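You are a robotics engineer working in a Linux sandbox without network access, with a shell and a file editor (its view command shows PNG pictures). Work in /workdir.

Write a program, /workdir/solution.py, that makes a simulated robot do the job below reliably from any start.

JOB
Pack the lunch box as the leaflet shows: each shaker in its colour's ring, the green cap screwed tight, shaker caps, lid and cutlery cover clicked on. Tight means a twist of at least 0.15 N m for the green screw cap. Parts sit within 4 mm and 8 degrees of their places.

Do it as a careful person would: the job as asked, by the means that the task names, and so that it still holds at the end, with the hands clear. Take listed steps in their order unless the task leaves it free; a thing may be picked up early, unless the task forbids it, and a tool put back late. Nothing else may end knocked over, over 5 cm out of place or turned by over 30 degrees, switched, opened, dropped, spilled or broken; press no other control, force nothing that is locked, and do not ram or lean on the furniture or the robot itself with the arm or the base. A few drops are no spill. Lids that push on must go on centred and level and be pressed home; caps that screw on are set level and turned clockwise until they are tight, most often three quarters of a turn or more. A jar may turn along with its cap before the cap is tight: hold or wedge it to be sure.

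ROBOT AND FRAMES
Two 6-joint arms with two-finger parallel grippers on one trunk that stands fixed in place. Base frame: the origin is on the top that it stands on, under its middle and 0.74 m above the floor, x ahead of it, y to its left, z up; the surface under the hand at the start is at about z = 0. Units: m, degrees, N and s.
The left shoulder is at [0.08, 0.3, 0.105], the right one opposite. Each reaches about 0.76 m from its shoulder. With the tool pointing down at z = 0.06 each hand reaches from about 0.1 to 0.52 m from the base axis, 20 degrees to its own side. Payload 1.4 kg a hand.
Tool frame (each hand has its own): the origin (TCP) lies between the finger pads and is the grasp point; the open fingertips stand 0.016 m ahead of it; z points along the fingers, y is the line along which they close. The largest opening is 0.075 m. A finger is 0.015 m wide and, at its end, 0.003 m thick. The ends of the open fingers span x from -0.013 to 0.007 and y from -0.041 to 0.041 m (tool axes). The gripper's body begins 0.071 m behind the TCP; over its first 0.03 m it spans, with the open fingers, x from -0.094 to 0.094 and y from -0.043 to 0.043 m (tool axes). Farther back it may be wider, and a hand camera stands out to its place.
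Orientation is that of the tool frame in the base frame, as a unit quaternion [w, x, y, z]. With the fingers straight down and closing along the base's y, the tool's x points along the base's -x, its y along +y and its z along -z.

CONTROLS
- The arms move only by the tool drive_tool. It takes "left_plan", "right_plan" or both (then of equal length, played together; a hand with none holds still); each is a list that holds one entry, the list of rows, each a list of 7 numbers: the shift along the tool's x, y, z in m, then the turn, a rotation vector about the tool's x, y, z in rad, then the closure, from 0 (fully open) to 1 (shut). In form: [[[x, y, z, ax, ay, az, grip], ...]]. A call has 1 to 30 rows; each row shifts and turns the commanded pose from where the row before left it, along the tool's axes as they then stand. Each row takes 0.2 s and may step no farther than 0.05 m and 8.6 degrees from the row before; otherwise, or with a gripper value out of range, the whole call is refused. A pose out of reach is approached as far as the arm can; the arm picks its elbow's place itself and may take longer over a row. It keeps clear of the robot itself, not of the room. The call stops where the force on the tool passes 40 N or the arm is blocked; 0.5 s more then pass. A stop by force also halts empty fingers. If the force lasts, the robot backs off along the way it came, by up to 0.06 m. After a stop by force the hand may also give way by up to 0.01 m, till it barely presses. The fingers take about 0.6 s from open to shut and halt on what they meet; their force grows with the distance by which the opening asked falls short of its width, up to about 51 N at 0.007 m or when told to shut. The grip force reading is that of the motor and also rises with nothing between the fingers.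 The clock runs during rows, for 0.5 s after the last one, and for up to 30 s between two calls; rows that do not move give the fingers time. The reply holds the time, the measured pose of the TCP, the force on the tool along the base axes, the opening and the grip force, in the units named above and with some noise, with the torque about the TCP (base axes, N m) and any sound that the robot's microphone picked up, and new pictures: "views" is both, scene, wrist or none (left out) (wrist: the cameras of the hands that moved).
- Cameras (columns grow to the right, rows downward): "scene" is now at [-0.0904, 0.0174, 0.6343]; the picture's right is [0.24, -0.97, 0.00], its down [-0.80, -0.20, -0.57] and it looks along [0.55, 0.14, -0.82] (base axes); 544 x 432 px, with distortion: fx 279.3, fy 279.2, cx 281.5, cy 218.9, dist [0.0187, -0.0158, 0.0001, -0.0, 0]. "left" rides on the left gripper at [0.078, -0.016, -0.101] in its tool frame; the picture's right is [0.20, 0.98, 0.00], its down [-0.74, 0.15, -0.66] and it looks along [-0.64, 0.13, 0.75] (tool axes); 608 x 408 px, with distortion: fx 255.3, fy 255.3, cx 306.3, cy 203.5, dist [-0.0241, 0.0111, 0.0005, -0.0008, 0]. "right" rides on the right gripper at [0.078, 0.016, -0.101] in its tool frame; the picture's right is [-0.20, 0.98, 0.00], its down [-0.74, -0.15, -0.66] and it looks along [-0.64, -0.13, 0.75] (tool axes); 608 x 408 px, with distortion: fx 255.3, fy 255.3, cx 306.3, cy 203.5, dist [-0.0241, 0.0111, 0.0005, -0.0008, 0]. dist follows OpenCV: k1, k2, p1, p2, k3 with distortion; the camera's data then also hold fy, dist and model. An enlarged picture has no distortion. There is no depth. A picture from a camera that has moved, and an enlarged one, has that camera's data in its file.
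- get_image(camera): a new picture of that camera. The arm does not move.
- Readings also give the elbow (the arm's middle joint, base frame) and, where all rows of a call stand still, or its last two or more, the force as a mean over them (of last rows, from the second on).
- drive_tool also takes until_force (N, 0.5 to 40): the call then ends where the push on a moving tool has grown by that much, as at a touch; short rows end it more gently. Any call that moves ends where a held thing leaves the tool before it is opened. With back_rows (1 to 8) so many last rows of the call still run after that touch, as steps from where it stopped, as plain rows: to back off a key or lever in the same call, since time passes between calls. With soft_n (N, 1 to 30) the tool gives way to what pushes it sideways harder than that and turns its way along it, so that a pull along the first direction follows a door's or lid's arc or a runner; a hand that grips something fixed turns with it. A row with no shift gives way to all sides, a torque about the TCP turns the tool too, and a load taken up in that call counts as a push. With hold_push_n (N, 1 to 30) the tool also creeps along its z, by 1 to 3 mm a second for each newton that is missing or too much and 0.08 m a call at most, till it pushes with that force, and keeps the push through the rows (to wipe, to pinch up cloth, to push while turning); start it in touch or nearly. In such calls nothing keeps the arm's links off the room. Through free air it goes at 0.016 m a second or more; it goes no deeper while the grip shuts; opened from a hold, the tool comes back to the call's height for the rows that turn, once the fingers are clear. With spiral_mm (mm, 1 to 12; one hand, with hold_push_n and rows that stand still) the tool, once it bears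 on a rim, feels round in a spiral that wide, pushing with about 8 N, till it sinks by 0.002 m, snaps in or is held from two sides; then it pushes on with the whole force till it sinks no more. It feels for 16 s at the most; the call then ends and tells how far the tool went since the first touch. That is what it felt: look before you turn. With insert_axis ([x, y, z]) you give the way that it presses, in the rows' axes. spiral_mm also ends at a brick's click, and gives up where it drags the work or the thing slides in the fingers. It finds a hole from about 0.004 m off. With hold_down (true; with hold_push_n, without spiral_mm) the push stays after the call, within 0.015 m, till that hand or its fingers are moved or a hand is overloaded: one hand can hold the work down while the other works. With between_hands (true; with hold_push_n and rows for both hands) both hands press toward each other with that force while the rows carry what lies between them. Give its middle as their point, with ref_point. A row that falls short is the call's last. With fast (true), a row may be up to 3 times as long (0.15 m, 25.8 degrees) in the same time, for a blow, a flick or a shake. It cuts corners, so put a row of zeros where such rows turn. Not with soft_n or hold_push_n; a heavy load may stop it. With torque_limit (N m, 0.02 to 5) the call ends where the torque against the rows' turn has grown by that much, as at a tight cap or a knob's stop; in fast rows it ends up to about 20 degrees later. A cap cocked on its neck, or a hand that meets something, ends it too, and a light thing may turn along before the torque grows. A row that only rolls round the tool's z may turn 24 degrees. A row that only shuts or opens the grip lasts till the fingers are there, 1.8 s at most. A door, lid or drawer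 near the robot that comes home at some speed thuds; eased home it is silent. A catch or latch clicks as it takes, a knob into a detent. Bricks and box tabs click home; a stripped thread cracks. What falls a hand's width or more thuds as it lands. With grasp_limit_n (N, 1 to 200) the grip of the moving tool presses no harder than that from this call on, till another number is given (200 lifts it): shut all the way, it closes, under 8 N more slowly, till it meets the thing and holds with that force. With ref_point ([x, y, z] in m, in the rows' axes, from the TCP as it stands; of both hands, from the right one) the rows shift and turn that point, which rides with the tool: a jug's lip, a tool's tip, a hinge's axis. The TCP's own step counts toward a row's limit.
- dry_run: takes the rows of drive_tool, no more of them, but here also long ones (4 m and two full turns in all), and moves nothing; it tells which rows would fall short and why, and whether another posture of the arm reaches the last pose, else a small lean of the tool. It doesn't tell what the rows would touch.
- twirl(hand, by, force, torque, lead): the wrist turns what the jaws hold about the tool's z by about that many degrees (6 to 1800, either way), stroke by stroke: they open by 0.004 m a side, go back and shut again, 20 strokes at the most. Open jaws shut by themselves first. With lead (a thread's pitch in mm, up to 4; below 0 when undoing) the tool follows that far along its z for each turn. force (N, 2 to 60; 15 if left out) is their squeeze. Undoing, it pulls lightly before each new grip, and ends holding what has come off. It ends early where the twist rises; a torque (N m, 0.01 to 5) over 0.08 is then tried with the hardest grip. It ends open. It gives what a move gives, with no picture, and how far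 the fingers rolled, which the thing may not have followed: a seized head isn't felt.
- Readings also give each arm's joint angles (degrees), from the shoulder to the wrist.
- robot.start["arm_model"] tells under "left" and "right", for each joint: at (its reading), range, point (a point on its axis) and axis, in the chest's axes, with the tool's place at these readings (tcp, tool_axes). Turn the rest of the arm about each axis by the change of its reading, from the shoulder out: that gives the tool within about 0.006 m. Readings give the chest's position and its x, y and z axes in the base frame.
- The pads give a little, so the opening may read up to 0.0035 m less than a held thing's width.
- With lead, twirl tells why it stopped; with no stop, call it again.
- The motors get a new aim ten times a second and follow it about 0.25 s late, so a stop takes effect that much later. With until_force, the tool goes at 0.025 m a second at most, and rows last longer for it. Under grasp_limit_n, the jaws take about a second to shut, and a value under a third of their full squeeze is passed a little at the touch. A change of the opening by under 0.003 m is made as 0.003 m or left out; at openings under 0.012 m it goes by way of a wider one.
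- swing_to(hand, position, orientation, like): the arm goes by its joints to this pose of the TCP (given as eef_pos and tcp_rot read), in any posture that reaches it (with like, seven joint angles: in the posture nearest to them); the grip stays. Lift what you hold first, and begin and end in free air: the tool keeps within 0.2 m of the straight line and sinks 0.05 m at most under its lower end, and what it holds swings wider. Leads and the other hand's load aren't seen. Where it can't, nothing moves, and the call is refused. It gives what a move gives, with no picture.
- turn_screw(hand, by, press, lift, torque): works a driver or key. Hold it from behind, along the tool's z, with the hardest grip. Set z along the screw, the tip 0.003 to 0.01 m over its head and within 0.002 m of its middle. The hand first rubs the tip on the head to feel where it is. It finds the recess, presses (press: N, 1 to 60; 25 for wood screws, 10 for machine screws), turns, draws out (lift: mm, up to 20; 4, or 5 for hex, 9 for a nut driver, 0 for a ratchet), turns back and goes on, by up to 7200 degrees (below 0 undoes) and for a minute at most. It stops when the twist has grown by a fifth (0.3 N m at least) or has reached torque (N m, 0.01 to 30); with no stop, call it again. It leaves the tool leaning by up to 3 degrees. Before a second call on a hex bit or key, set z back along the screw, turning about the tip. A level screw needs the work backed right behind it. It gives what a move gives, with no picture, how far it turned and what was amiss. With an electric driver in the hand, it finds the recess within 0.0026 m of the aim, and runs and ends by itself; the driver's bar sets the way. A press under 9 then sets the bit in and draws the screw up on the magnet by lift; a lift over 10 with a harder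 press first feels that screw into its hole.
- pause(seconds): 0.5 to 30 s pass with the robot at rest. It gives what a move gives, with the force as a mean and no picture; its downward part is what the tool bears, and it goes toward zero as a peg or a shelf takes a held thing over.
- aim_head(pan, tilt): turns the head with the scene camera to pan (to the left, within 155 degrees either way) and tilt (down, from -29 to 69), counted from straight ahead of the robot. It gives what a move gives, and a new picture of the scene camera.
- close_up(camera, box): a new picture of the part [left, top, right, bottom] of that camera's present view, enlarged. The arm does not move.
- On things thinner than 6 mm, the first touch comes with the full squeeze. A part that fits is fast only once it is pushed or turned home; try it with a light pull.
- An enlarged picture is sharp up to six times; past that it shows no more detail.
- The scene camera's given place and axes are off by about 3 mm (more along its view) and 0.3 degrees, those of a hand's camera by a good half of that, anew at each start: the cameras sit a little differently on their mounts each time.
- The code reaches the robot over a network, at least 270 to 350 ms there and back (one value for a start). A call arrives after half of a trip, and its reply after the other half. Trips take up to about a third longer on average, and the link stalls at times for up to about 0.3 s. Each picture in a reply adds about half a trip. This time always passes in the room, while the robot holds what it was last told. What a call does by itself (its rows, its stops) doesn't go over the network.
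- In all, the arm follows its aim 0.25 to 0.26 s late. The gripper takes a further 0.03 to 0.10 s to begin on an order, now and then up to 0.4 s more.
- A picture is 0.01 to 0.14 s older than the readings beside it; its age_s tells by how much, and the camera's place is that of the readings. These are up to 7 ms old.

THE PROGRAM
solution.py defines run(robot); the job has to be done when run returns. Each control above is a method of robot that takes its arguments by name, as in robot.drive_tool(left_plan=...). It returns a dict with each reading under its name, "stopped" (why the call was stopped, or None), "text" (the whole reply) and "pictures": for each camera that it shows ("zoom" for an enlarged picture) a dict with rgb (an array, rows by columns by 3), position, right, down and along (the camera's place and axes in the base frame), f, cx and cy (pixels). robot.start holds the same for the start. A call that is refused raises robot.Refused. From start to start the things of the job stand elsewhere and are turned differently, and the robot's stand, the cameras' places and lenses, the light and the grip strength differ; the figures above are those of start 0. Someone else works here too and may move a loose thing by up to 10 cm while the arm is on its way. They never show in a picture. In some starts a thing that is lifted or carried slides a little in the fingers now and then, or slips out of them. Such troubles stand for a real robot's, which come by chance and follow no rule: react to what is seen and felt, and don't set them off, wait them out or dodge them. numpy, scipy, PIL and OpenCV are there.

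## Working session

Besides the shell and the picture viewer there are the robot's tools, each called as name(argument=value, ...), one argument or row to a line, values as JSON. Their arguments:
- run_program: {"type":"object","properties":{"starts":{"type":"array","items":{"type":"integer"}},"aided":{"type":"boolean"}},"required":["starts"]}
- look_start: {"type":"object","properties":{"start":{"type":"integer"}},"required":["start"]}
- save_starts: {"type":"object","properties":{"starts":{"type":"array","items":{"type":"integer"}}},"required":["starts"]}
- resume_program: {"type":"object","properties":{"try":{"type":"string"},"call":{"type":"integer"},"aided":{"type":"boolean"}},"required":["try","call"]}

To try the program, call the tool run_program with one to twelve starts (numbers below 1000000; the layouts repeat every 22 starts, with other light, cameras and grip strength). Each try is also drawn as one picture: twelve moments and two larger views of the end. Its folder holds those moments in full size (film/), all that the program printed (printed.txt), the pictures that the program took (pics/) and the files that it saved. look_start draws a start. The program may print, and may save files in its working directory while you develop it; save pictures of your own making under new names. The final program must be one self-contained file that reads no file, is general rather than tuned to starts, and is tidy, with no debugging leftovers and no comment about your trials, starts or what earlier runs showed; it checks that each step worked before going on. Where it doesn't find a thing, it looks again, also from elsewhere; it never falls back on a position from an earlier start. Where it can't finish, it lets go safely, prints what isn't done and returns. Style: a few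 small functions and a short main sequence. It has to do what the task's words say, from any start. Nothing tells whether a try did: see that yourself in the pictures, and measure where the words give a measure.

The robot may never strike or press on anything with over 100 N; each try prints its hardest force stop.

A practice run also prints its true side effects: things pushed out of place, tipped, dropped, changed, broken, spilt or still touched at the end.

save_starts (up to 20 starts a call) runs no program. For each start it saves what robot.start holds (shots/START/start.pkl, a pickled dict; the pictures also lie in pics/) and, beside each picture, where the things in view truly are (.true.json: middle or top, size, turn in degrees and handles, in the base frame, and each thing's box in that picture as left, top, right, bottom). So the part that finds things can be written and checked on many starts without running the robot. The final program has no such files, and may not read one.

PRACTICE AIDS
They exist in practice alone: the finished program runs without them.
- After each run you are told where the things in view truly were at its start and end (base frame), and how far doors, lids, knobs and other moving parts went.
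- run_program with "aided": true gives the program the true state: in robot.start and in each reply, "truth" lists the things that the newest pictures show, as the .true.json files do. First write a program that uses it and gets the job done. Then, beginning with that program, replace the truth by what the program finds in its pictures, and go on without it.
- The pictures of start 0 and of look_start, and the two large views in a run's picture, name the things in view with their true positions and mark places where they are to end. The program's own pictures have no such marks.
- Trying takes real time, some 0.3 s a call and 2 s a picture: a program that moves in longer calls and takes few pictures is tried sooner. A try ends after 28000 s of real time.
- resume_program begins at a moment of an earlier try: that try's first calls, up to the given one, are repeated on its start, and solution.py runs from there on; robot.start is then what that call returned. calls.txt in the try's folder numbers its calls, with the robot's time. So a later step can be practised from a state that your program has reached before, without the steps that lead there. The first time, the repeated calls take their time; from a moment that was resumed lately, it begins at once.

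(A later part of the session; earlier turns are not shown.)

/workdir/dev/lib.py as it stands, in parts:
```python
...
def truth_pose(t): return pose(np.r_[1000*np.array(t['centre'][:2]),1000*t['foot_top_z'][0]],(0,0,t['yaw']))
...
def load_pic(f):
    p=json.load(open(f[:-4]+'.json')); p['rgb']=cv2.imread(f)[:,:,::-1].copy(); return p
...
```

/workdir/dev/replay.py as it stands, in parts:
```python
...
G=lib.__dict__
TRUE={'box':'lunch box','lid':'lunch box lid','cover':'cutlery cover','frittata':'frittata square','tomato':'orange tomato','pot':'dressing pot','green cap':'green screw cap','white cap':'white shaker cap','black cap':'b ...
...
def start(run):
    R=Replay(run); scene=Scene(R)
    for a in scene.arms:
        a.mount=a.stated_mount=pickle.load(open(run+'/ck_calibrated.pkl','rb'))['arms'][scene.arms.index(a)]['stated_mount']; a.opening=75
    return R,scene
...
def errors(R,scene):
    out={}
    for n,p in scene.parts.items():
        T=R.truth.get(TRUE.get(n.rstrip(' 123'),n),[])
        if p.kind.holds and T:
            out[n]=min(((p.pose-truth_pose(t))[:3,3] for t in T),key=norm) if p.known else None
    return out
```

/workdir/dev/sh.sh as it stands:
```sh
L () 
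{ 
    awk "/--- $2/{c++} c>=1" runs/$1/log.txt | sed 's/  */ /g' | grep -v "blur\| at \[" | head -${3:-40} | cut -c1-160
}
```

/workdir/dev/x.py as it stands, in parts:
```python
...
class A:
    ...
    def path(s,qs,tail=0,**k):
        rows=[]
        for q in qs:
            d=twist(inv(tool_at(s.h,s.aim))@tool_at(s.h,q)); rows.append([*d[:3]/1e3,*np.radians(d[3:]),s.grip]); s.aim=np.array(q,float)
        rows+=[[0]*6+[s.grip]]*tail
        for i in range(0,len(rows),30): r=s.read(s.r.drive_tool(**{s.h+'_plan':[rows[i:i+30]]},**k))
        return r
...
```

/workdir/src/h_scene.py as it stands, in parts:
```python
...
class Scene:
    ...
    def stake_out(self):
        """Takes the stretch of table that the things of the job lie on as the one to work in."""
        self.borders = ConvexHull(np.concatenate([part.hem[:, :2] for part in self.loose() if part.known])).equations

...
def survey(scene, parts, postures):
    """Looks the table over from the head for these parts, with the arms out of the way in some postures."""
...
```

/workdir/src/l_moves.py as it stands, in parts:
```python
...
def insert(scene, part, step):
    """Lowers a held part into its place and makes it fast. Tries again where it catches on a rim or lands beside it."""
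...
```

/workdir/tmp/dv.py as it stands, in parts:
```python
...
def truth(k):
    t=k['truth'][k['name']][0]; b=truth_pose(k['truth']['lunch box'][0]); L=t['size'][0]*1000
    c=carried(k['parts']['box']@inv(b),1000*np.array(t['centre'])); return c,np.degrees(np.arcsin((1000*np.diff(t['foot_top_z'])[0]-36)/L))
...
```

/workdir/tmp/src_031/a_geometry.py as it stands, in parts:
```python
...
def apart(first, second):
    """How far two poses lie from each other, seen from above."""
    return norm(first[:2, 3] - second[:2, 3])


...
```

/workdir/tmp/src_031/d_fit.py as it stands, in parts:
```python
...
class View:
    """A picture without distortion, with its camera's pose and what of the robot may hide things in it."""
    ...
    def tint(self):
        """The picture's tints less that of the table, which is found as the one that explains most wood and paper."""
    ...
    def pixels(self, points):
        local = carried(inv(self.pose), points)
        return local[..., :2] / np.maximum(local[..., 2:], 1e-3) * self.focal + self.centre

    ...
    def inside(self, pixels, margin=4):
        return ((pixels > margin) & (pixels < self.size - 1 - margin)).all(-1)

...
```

```bash
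cd /workdir; cat > tmp/r113.py <<'E'
import sys; sys.path.insert(0,'dev')
from replay import *
R,sc=start('runs/033_start113')
_s=G['search']
def search(views,kind,*a):
    f=_s(views,kind,*a)
    if len(views)>3 and kind in(TOMATO,PEPPER,BLACK_CAP): print([(round(m,2),*at[:2,3].round()) for m,at in f[:6]])
    return f
G['search']=search
survey(sc,sc.parts.values(),[PARKED]); sc.stake_out(); sc['box'].period=180
print({n:e if e is None else e.round() for n,e in errors(R,sc).items()})
ims=[]
for f in R.files[:18]:
    if 'zoom' in f:
        v=View(load_pic(f)); px=v.pixels(np.array([593,96,20.]))
        if v.inside(px,20): x,y=px.astype(int); ims.append(cv2.resize(cv2.copyMakeBorder(v.rgb,60,60,60,60,0)[y:y+120,x:x+120],None,fx=4,fy=4,interpolation=cv2.INTER_CUBIC)); print(f,v.tint[y,x])
cv2.imwrite('tmp/a.png',np.hstack(ims)[:,:,::-1])
E
python3 tmp/r113.py 2>&1 | sed 's/np.float64//g; s/array//g; s/  */ /g' | cut -c1-900; source dev/sh.sh; L 033_start113 "pepper shaker" 22;  L 033_start113 "tomato 2" 12
```

```text
[((0.74), (261.0), (99.0)), ((0.73), (260.0), (100.0)), ((0.72), (260.0), (100.0)), ((0.71), (395.0), (47.0)), ((0.7), (395.0), (47.0)), ((0.65), (620.0), (236.0))]
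[((0.71), (395.0), (47.0)), ((0.7), (395.0), (47.0)), ((0.65), (620.0), (236.0)), ((0.25), (160.0), (192.0)), ((0.24), (315.0), (275.0)), ((0.24), (161.0), (191.0))]
[((0.65), (620.0), (236.0)), ((0.51), (621.0), (234.0)), ((0.25), (160.0), (192.0)), ((0.24), (315.0), (275.0)), ((0.24), (161.0), (191.0)), ((0.2), (153.0), (187.0))]
[((0.44), (593.0), (96.0)), ((0.32), (595.0), (-319.0)), ((0.32), (607.0), (-521.0)), ((0.31), (611.0), (-512.0)), ((0.29), (604.0), (-289.0)), ((0.27), (176.0), (92.0))]
[((0.86), (190.0), (99.0)), ((0.85), (190.0), (99.0)), ((0.82), (191.0), (98.0)), ((0.64), (606.0), (-523.0)), ((0.47), (-2.0), (-754.0)), ((0.45), (609.0), (-516.0))]
{'box': ([ 1., -1., -0.]), 'lid': ([ 0., -2., -0.]), 'long divider': ([-1., -1., -0.]), 'short divider': ([-0., -1., -0.]), 'ice pack': ([ 1., -1., 0.]), 'frittata 1': ([ 1., -1., 0.]), 'frittata 2': ([0., 0., 0.]), 'tomato 1': ([ 1., -0., 0.]), 'tomato 2': ([1., 0., 0.]), 'tomato 3': ([-0., -1., 0.]), 'pot': ([1., 1., 0.]), 'salt shaker': ([ 1., -1., 0.]), 'pepper shaker': None, 'green cap': ([-0., 0., 0.]), 'white cap': ([0., 1., 0.]), 'black cap': ([ 1., 1., -0.]), 'spoon': ([-0., -2., -0.]), 'fork': ([ 0., -3., 0.])}
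runs/033_start113/pics/016_zoom.png [-0.66 -0.01 0.14]
runs/033_start113/pics/025_zoom.png [-0.85 -0.02 0.14]
--- pepper shaker # 461

Trouble: not found: pepper shaker
--- pepper shaker # 554

Trouble: not found: pepper shaker
--- pepper shaker # 647
plan pepper shaker 11.5 ('left', 35.0) None 5.4 1.6
 locate pepper shaker 0.84 139 [-0.7 0.8 -3.7 -0. -0. 0. ]
 locate pepper shaker 0.99 374 [ 0.2 -0.1 -1.7 -0. 0. 0. ]
 settle 0 1.2 [-0.3 -0.5 0.4]
 grasp pepper shaker [-0.2 -0.5 0.8 -0.1 -0.1 -0.1] opening 18.7 20 20.5
 in hand pepper shaker 0.88 269 [ 0.4 0.3 2.6 -0. -0.3 -0. ]
 wide box 0.7 0.69 [ 0.6 1.7 -0.5 0. 0. -0.1]
 locate box 0.7 849 [ 0.6 1.7 -0.4 0. 0.1 -0.1]
 settle 0 6.9 [-0.8 -0.4 -0.3]
 down [ 0.6 -0.5 0.7 -0.3 -0.1 0. ] [ 0.6 -0.5 0.7]
 locate box 0.72 751 [-0. -0. 0.2 -0. -0. -0. ]
 verify pepper shaker 0.83 112 [-0.2 0.3 0.7 -0.4 -0.4 0. ] [-0.2 0.3]
 TRUE [ 95.5 36.3 4. -164. ] tilt 0 top 47
== checkpoint pepper shaker call 724 t 1574.0 cpu 56
--- salt shaker # 724
--- tomato 2 # 381
plan tomato 2 1.1 ('left', 0.0) None 0.1 0.9
 locate tomato 2 0.99 49 [ 0.4 0.8 -2.1 0. -0. -0. ]
 locate tomato 2 0.99 286 [ 0.1 0.1 -0. -0. 0. 0. ]
 settle 0 1.2 [ 0.3 -0.2 1.6]
 clasp 0.7 22.7 5.5
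 grasp tomato 2 [ 0.1 0.1 1.8 -0.3 0.1 -0.1] opening 22.7 24 5.5
 in hand tomato 2 0.93 230 [-2. 0.5 0. -0. -0. -0. ]
 locate box 0.76 553 [-0.3 0.9 -0.1 -0.1 -0.2 -0.1]
 settle 0 0.7 [-0.3 -0.1 -0. ]
 down [ 0.4 -0.1 0. -0.2 -0.1 0.1] [ 0.4 -0.1 0. ]
 locate box 0.75 534 [ 0.1 0.1 -0.1 -0. -0.1 -0.1]
```

View /workdir/tmp/a.png

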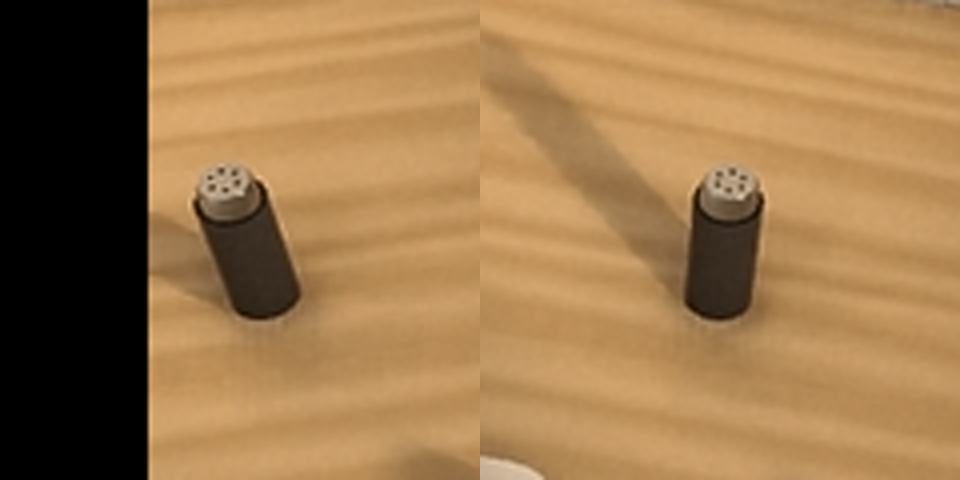

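```bash
cd /workdir; cat > tmp/margins.py <<'E'
import sys; sys.path.insert(0,'dev')
from replay import *
_s=G['search']; _p=G['pick_out']; cur={}
def search(views,kind,*a):
    f=_s(views,kind,*a); p=cur.get('p')
    if p is not None and p.kind is kind and p.kind.holds:
        T=cur['R'].truth.get(TRUE.get(p.name.rstrip(' 123'),p.name),[])
        ok=[any(apart(at,truth_pose(t))<25 for t in T) for m,at in f]
        a=max([m for (m,_),o in zip(f,ok) if o],default=0); b=max([(m,*at[:2,3].round()) for (m,at),o in zip(f,ok) if not o],default=(0,))
        if T and (a<0.62 or b[0]>a-0.15 or b[0]>0.5): out.append('%s %.2f/%.2f%s'%(p.name,a,b[0],tuple(map(int,b[1:])) if b[0]>0.4 else ''))
    return f
def pick_out(scene,part,*a): cur['p']=part; return _p(scene,part,*a)
G.update(search=search,pick_out=pick_out)
for run in sys.argv[1:]:
    R,sc=start(run); cur['R']=R; out=[]
    survey(sc,sc.parts.values(),[PARKED])
    print(run[-12:],'; '.join(out),[n for n,p in sc.parts.items() if not p.known],flush=True)
E
time (python3 tmp/margins.py runs/033_start11[0-4] > tmp/m1.txt & python3 tmp/margins.py runs/033_start115 runs/033_start12* > tmp/m2.txt; wait); cat tmp/m1.txt tmp/m2.txt
```

```text
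033_start110 lid 0.95/0.54(227, 635); frittata 1 0.81/0.51(388, -225); frittata 2 0.80/0.51(388, -225); tomato 3 0.60/0.37; white cap 0.92/0.54(455, 310); fork 0.85/0.50(439, 508) []
033_start111 box 0.80/0.57(216, 535); ice pack 0.85/0.60(272, -18); frittata 1 0.84/0.50(391, -386); frittata 2 0.75/0.50(391, -386); tomato 3 0.48/0.39; white cap 0.90/0.67(301, -132) []
033_start112 box 0.84/0.62(274, 368); cover 0.93/0.56(526, 693); ice pack 0.92/0.59(279, 87); tomato 3 0.59/0.36; white cap 0.84/0.61(427, 319); black cap 0.92/0.54(615, -522) []
033_start113 box 0.78/0.57(133, 709); lid 0.94/0.51(196, 739); ice pack 0.87/0.57(304, 145); frittata 1 0.83/0.55(299, -16); frittata 2 0.76/0.55(299, -16); pepper shaker 0.44/0.32; white cap 0.95/0.56(357, 344); black cap 0.86/0.64(606, -523) ['pepper shaker']
033_start114 box 0.89/0.69(261, 172); lid 0.80/0.62(324, 154); ice pack 0.87/0.58(315, -383); frittata 1 0.77/0.54(303, -790); frittata 2 0.72/0.54(303, -790); tomato 1 0.72/0.55(114, -24); tomato 2 0.72/0.55(114, -24); tomato 3 0.53/0.55(114, -24); pepper shaker 0.60/0.33; white cap 0.88/0.58(448, -122); fork 0.78/0.53(424, 106) []
033_start115 box 0.74/0.54(283, 164); frittata 2 0.87/0.52(302, -488); white cap 0.97/0.62(407, 130) []
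033_start120 box 0.79/0.65(334, 117); ice pack 0.96/0.56(254, -98); frittata 1 0.87/0.53(304, -318); frittata 2 0.71/0.53(304, -318); white cap 0.97/0.57(471, 204); fork 0.84/0.59(453, 391) []
033_start121 box 0.73/0.58(349, -2); lid 0.84/0.53(253, 371); ice pack 0.94/0.50(134, -115); frittata 1 0.87/0.50(307, -427); frittata 2 0.84/0.60(397, -432); white cap 0.92/0.66(337, -138); fork 0.87/0.56(439, 310) []
033_start123 box 0.81/0.54(127, 725); cover 0.87/0.51(488, 439); ice pack 0.84/0.53(614, 102); frittata 1 0.89/0.56(300, -16); frittata 2 0.88/0.57(298, -16); tomato 3 0.51/0.26; white cap 0.93/0.52(456, 486) []
033_start129 box 0.81/0.64(357, 127); cover 0.90/0.59(490, 87); frittata 1 0.77/0.51(303, -323); frittata 2 0.76/0.51(303, -323); white cap 0.90/0.63(349, 8) []
real	0m38.350s
user	1m14.459s
sys	0m0.569s
```

```bash
cd /workdir; ls; wc -l src/*; cat src/a_geometry.py src/b_solids.py src/c_parts.py
```

```text
dev
pics
runs
shots
solution.py
src
start0
tmp
    66 src/a_geometry.py
   117 src/b_solids.py
   109 src/c_parts.py
   199 src/d_fit.py
    99 src/e_kin.py
    72 src/f_search.py
   207 src/g_arm.py
   147 src/h_scene.py
   115 src/i_route.py
   105 src/j_calibrate.py
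   110 src/k_plan.py
   541 src/l_moves.py
   127 src/m_job.py
  2014 total
"""Packs the lunch box as its leaflet shows. Lengths are in mm, angles in degrees; a pose is a 4 x 4 matrix."""
from collections import namedtuple
from contextlib import suppress
from copy import copy
from functools import cached_property, lru_cache
from itertools import product

import cv2
import numpy as np
from numpy.linalg import inv, norm
from scipy.optimize import least_squares
from scipy.spatial import ConvexHull
from scipy.spatial.distance import cdist
from scipy.spatial.transform import Rotation

cv2.setNumThreads(1)


# ---------------------------------------------------------------- poses

def pose(shift=(0, 0, 0), turn=(0, 0, 0)):
    """The pose with this shift and this rotation vector."""
    result = np.eye(4)
    result[:3, :3] = cv2.Rodrigues(np.radians(np.asarray(turn, float)))[0]
    result[:3, 3] = shift
    return result


def shift(x=0.0, y=0.0, z=0.0):
    return pose((x, y, z))


def turn(x=0.0, y=0.0, z=0.0):
    return pose(turn=(x, y, z))


def twist(of):
    """The shift and the rotation vector of a pose, as six numbers."""
    return np.r_[of[:3, 3], Rotation.from_matrix(of[:3, :3]).as_rotvec(degrees=True)]


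def carried(by, points):
    return np.asarray(points, float) @ by[:3, :3].T + by[:3, 3]


def apart(first, second):
    """How far two poses lie from each other, seen from above."""
    return norm(first[:2, 3] - second[:2, 3])


def heading(vector):
    return np.degrees(np.arctan2(vector[1], vector[0]))


def wrapped(angle, period=360.0):
    return (angle + period / 2) % period - period / 2


def lean(of):
    """The angle between a pose's z axis and the upright."""
    return np.degrees(np.arccos(np.clip(of[2, 2], -1, 1)))


def level(of, z=None):
    """The upright pose at the same place and with the same heading."""
    return pose((of[0, 3], of[1, 3], of[2, 3] if z is None else z), (0, 0, heading(of[:, 0])))
# ---------------------------------------------------------------- solids

def block(length, width, low, high, x=0.0, y=0.0):
    return np.array([(x + i * length / 2, y + j * width / 2, z) for i in (-1, 1) for j in (-1, 1) for z in (low, high)])


def lathe(profile, x=0.0, y=0.0, sides=24):
    """The points of a round body, from pairs of radius and height."""
    angle = np.arange(sides) * 2 * np.pi / sides
    return np.vstack([np.c_[x + r * np.cos(angle), y + r * np.sin(angle), np.full(sides, z)] for r, z in profile])


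def drum(radius, low, high, x=0.0, y=0.0):
    return lathe([(radius, low), (radius, high)], x, y)


def globe(radius):
    return lathe([(radius * np.cos(a), radius * np.sin(a)) for a in np.radians(np.arange(-81, 82, 18))], sides=20)


def rounded(length, width, low, high, radius, x=0.0, y=0.0):
    """A block with all edges rounded."""
    corners = block(length - 2 * radius, width - 2 * radius, low + radius, high - radius, x, y)
    bulge = lathe([(radius * np.cos(a), radius * np.sin(a)) for a in np.radians([-90, -60, -30, 0, 30, 60, 90])], sides=12)
    return (corners[:, None] + bulge).reshape(-1, 3)


class Solid:
    """A convex body of one colour, less a convex hollow that opens where it meets the body's faces."""

    def __init__(self, colour, points, hollow=None):
        self.colour = colour
        self.points = np.asarray(points, float)
        self.middle = (self.points.min(0) + self.points.max(0)) / 2
        self.radius = norm(self.points - self.middle, axis=1).max()
        hulls = [ConvexHull(p) for p in (points, hollow) if p is not None]
        self.planes = [np.unique(hull.equations.round(5), axis=0) for hull in hulls]
        self.edges = np.concatenate([self._edges(hull) for hull in hulls])
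        if hollow is not None:
            outer, inner = self.planes
            self.planes[1] = inner[norm(inner[:, None] - outer, axis=2).min(1) > 1e-3]

    @staticmethod
    def _edges(hull):
        """For each edge: its two ends and the normals of its two faces."""
        face, corner = np.nonzero(hull.neighbors > np.arange(len(hull.neighbors))[:, None])
        ends = [hull.points[hull.simplices[face, (corner + k) % 3]] for k in (1, 2)]
        normals = [hull.equations[face, :3], hull.equations[hull.neighbors[face, corner], :3]]
        return np.stack(ends + normals, 1)[(normals[0] * normals[1]).sum(1) < 0.9999]

    @staticmethod
    def _span(planes, eye, rays):
        """Where rays enter and leave a convex hull, and the faces there."""
        slope = rays @ planes[:, :3].T
        reach = -(planes[:, :3] @ eye + planes[:, 3]) / np.where(slope == 0, 1e-12, slope)
        enter, leave = np.where(slope < 0, reach, -np.inf), np.where(slope >= 0, reach, np.inf)
        return enter.max(1), leave.min(1), planes[enter.argmax(1), :3], -planes[leave.argmin(1), :3]

    def hit(self, eye, rays):
        """How far unit rays go to this solid (infinite where they miss it), and its normal there."""
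        depth, normal = np.full(len(rays), np.inf), np.zeros((len(rays), 3))
        way = self.middle - eye
        near = way @ way - (rays @ way) ** 2 < self.radius ** 2
        if near.any():
            enter, leave, facing, _ = self._span(self.planes[0], eye, rays[near])
            if len(self.planes) > 1:
                first, last, _, inner = self._span(self.planes[1], eye, rays[near])
                through = (first <= enter + 0.01) & (last > enter)
                enter, facing = np.where(through, last, enter), np.where(through[:, None], inner, facing)
            depth[near], normal[near] = np.where((enter < leave - 0.01) & (enter > 0), enter, np.inf), facing
        return depth, normal

    def distance(self, points):
        """How far points lie outside this solid, at the least."""
        outside = [(points @ planes[:, :3].T + planes[:, 3]).max(-1) for planes in self.planes]
        return outside[0] if len(outside) == 1 else np.maximum(outside[0], -outside[1])

    def rim(self, count):
        """Points round the footprint: their places, their outward normals, and the solid's bottom and top there."""
        corners = self.points[ConvexHull(self.points[:, :2]).vertices, :2]
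        sides = np.roll(corners, -1, 0) - corners
        lengths = norm(sides, axis=1)
        ends = np.sqrt(lengths).cumsum()
        mark = (np.arange(count) + 0.5) * ends[-1] / count
        side = np.searchsorted(ends, mark)
        places = corners[side] + sides[side] * (1 - (ends[side] - mark) / np.sqrt(lengths[side]))[:, None]
        normals = sides[side, ::-1] * (1, -1) / lengths[side, None]
        spans = [self._span(self.planes[0], np.r_[point, 0], np.array([[0, 0, 1.0]]))[:2] for point in places - 1.2 * normals]
        return places, normals, np.array(spans)[..., 0]


def cast(bodies, eye, rays):
    """Traces unit rays to bodies (pairs of solids and pose). Gives depth, colour name and normal for each ray."""
    depth, colour, normal = np.full(len(rays), np.inf), np.full(len(rays), 'wood', 'U8'), np.zeros((len(rays), 3))
    for solids, at in bodies:
        own_eye, own_rays = carried(inv(at), eye), rays @ at[:3, :3]
        for solid in solids:
            reach, facing = solid.hit(own_eye, own_rays)
            nearer = reach < depth
            depth[nearer], colour[nearer], normal[nearer] = reach[nearer], solid.colour, facing[nearer] @ at[:3, :3].T
    return depth, colour, normal


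def clearance(points, margins, bodies):
    """For each set of points: how far all of them keep from the table and from the bodies, beyond their margins."""
    gaps = points[..., 2] - margins + 8
    low, high = (points - margins[:, None]).min((0, 1)) - 20, (points + margins[:, None]).max((0, 1)) + 20
    for solids, at in bodies:
        for solid in solids:
            corners = carried(at, solid.points)
            if (corners.min(0) > high).any() or (corners.max(0) < low).any():
                continue
            near = ((points - carried(at, solid.middle)) ** 2).sum(-1) < (solid.radius + margins + 20) ** 2
            if near.any():
                apart = solid.distance(carried(inv(at), points[near])) - np.broadcast_to(margins, near.shape)[near]
                gaps[near] = np.minimum(gaps[near], apart)
    return np.minimum(gaps.min(-1), 20)
# ---------------------------------------------------------------- parts

# For each colour: its tint less that of the table's wood, and how much that varies.
COLOURS = {
    'wood': ((0, 0, 0), (0.45, 0.04, 0.06)),
    'teal': ((-0.5, -0.85, 0.27), (0.6, 0.22, 0.08)),
    'white': ((0.25, -0.12, 0.21), (0.3, 0.04, 0.05)),
    'black': ((-1.3, -0.08, 0.17), (0.3, 0.1, 0.1)),
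    'steel': ((-0.27, -0.11, 0.18), (0.2, 0.04, 0.05)),
    'green': ((-0.33, -0.55, -0.65), (0.4, 0.12, 0.2)),
    'orange': ((-0.29, 0.43, -0.58), (0.4, 0.08, 0.2)),
    'tomato': ((-0.33, 0.18, -1.2), (0.4, 0.06, 0.3)),
    'blue': ((-0.15, -0.62, 0.65), (0.4, 0.14, 0.12)),
    'yellow': ((-0.1, 0.02, -0.39), (0.3, 0.1, 0.11)),
    'amber': ((-0.69, 0.1, -0.6), (0.3, 0.05, 0.18)),
    'slate': ((-0.23, -0.21, 0.47), (0.35, 0.06, 0.06)),
    'walnut': ((-1.0, 0.18, -0.15), (0.3, 0.06, 0.08)),
    'oak': ((-0.4, 0.06, -0.12), (0.3, 0.05, 0.08)),
    'robot': ((-1.2, -0.1, 0.2), (0.4, 0.1, 0.1)),
}
LIGHT = 5  # A grip under so many newtons is one for soft food.


class Kind:
    """A kind of thing, with its origin under its middle and x along its length.

    It looks the same after a turn by `period` (0: round). The first `telling` solids are those to search for, in
    steps of `step`, at the height `foot`; a find needs that `merit`. Each of the `holds` is a heading, a place along
    and across it, and the width there; the fingers cover the heights `pads` and close with `force`."""

    def __init__(self, solids, period, step, telling=1, merit=0.45, foot=0, holds=(), pads=(0, 0), force=50):
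        self.solids, self.period, self.step, self.merit, self.foot = solids, period, step, merit, foot
        self.holds, self.pads, self.force, self.soft = holds, pads, force, force < LIGHT
        self.rims = [(solid.colour, *solid.rim(32 // telling)) for solid in solids[:telling]]
        self.hem = np.concatenate([np.c_[places, spans[:, k]] for _, places, _, spans in self.rims for k in (0, 1)])
        self.points = np.concatenate([solid.points for solid in solids])
        self.radius, self.height = norm(self.points[:, :2], axis=1).max(), self.points[:, 2].max()
        self.thin = np.ptp(self.points[:, 1]) < 5


def ring(colour, bore, x):
    """A ring on the box's floor, with its lead-in."""
    return [Solid(colour, drum(bore + 3, FLOOR, 11.1, x, ROW), drum(bore, FLOOR, 11.1, x, ROW)),
            Solid(colour, drum(bore + 3, 11.1, 13.3, x, ROW), lathe([(bore, 11.1), (bore + 2.8, 13.3)], x, ROW))]


def slot(angle, wall):
    """The two ribs on a wall of the box that take a divider."""
    profile = ((2, FLOOR), (5, FLOOR), (2, 35.5), (5, 39.5), (4.2, 39.5))
    return [Solid('teal', carried(turn(z=angle), [(x, side * y, z) for x in (wall - 5, wall) for y, z in profile])) for side in (-1, 1)]


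def shaker(colour):
    solids = [Solid(colour, drum(10, 0, 35.5)), Solid('steel', lathe([(8.1, 35.5), (8.1, 40.5), (7, 42.7)]))]
    return Kind(solids, 0, 2.5, 2, holds=[(0, 0, 0, 20)], pads=(19, 35), force=25)


def shaker_cap(colour):
    return Kind([Solid(colour, lathe([(11.9, 0), (11.9, 11.2), (7, 12)]))], 0, 2.5, holds=[(0, 0, 0, 23.8)], pads=(1.5, 11))


def cutlery(colour, head):
    solids = [Solid(colour, rounded(93, 10.2, 0, 8, 2.8, -21)), Solid(colour, head)]
    return Kind(solids, 360, 3, 2, foot=12, holds=[(0, -5, 0, 10), (180, 5, 0, 10)], pads=(1, 8), force=25)


def divider(length, notch, place):
    """It is held toward one end, so that the hand's camera sees that end."""
    solids = [Solid('white', np.r_[block(length, 3, 2, 34), block(length - 4, 3, 0, 36)], block(4, 3, notch, notch + 18))]
    return Kind(solids, 180, 5, foot=6, holds=[(0, place, 0, 3)], pads=(18, 36))


FLOOR, ROW = 3.6, 35.75
POT_X, SALT_X, PEPPER_X, SEATS_X = 28.6, 66.6, 95.3, (88.7, 22.9, 55.8)
BOX = Kind([Solid('teal', block(226, 146, 0, 42), block(220, 140, FLOOR, 42)),
            *ring('white', 10.75, SALT_X), *ring('black', 10.75, PEPPER_X), *ring('teal', 20.75, POT_X),
            *slot(0, 110), *slot(90, 70), *slot(180, 110), *slot(270, 70),
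            *(Solid('teal', drum(11, FLOOR, 5.5, x, -ROW), drum(8, FLOOR, 5.5, x, -ROW)) for x in SEATS_X)], 360, 9,
           holds=[(angle, 25, across, 3) for angle, across in ((0, 71.5), (0, -71.5), (180, 71.5), (180, -71.5))], pads=(26, 42))
LID = Kind([Solid('teal', block(233.5, 153.5, 0, 25)),
            Solid('teal', np.r_[block(149.5, 55.5, 25, 35.8), block(145.3, 51.3, 38, 38)], block(144.5, 50.5, 25, 38)),
            Solid('teal', block(144.5, 2.6, 25, 34.3))], 180, 9, holds=[(0, 0, 0, 55.5)], pads=(27, 38))
COVER = Kind([Solid('white', block(157, 62.6, 0, 9)), Solid('white', block(48.5, 11.4, 9, 20))], 180, 5,
             holds=[(0, 0, 0, 12), (90, 0, 0, 50)], pads=(10.5, 20))
LONG_DIVIDER, SHORT_DIVIDER = divider(219, 18, -55), divider(139, 0, -24)
ICE_PACK = Kind([Solid('blue', rounded(92, 46, 0, 36, 5.7))], 180, 5, holds=[(0, 0, 0, 46)], pads=(19, 33), force=25)
FRITTATA = Kind([Solid('yellow', rounded(42.6, 42.6, 0, 30, 2.7))], 90, 4, holds=[(0, 0, 0, 43)], pads=(13, 28), force=3)
TOMATO = Kind([Solid('tomato', globe(12.3) + (0, 0, 12))], 0, 2.5, holds=[(0, 0, 0, 24)], pads=(7, 18), force=3)
POT = Kind([Solid('amber', drum(20, 0, 34)), Solid('white', lathe([(17.2, 34), (17.2, 42.7), (16, 44)]), drum(14, 34, 44))],
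           0, 2.5, 2, holds=[(0, 0, 0, 40)], pads=(18, 34), force=15)
SALT, PEPPER, WHITE_CAP, BLACK_CAP = shaker('white'), shaker('black'), shaker_cap('white'), shaker_cap('black')
GREEN_CAP = Kind([Solid('green', lathe([(21.2, 0), (21.2, 11.9), (18.5, 15.5)]))], 0, 3, holds=[(0, 0, 0, 43)], pads=(1.5, 12))
SPOON = cutlery('green', lathe([(6, 0.2), (10, 8)]) * (2.24, 1, 1) + (46, 0, 0))
FORK = cutlery('orange', np.r_[block(31.5, 20, 2.5, 5.5, 51.75), block(1, 9, 2.5, 5.5, 25.5)])

LEAFLET = Kind([Solid('teal', carried(turn(y=30), block(0.6, 94.5, 13, 75, -0.3, -150))),
                Solid('white', [(x, y, z) for x, z in ((0, 0), (151, 262), (186, 0)) for y in (-213, 213)])], 360, 8)
BOARD = Kind([Solid('walnut', block(240, 226, 0, 10)), Solid('yellow', block(214, 200, 10, 40))], 180, 9, merit=0.2)
TRAY = Kind([Solid('slate', block(146, 62, 0, 6))], 180, 6)
DISH = Kind([Solid('white', block(163, 46, 0, 6))], 180, 5)
RACK = Kind([Solid('oak', block(100, 15, 0, 19, 0, y)) for y in (-31, -13, 13, 31)], 180, 5)
REST = Kind([Solid('oak', block(10, 86, 0, 12, x)) for x in (-42, 42)], 180, 5)
RACKED = Kind([Solid('white', block(219, 3, 6, 42, 0, 22)), Solid('white', block(139, 3, 6, 42, 0, -22)), *RACK.solids], 360, 5, 2)

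THINGS = {'leaflet': LEAFLET, 'box': BOX, 'lid': LID, 'cover': COVER, 'rack': RACK, 'long divider': LONG_DIVIDER,
          'short divider': SHORT_DIVIDER, 'board': BOARD, 'tray': TRAY, 'dish': DISH, 'ice pack': ICE_PACK,
          'frittata 1': FRITTATA, 'frittata 2': FRITTATA, 'tomato 1': TOMATO, 'tomato 2': TOMATO, 'tomato 3': TOMATO,
          'pot': POT, 'salt shaker': SALT, 'pepper shaker': PEPPER, 'green cap': GREEN_CAP, 'white cap': WHITE_CAP,
          'black cap': BLACK_CAP, 'spoon': SPOON, 'fork': FORK, 'rest': REST}
```

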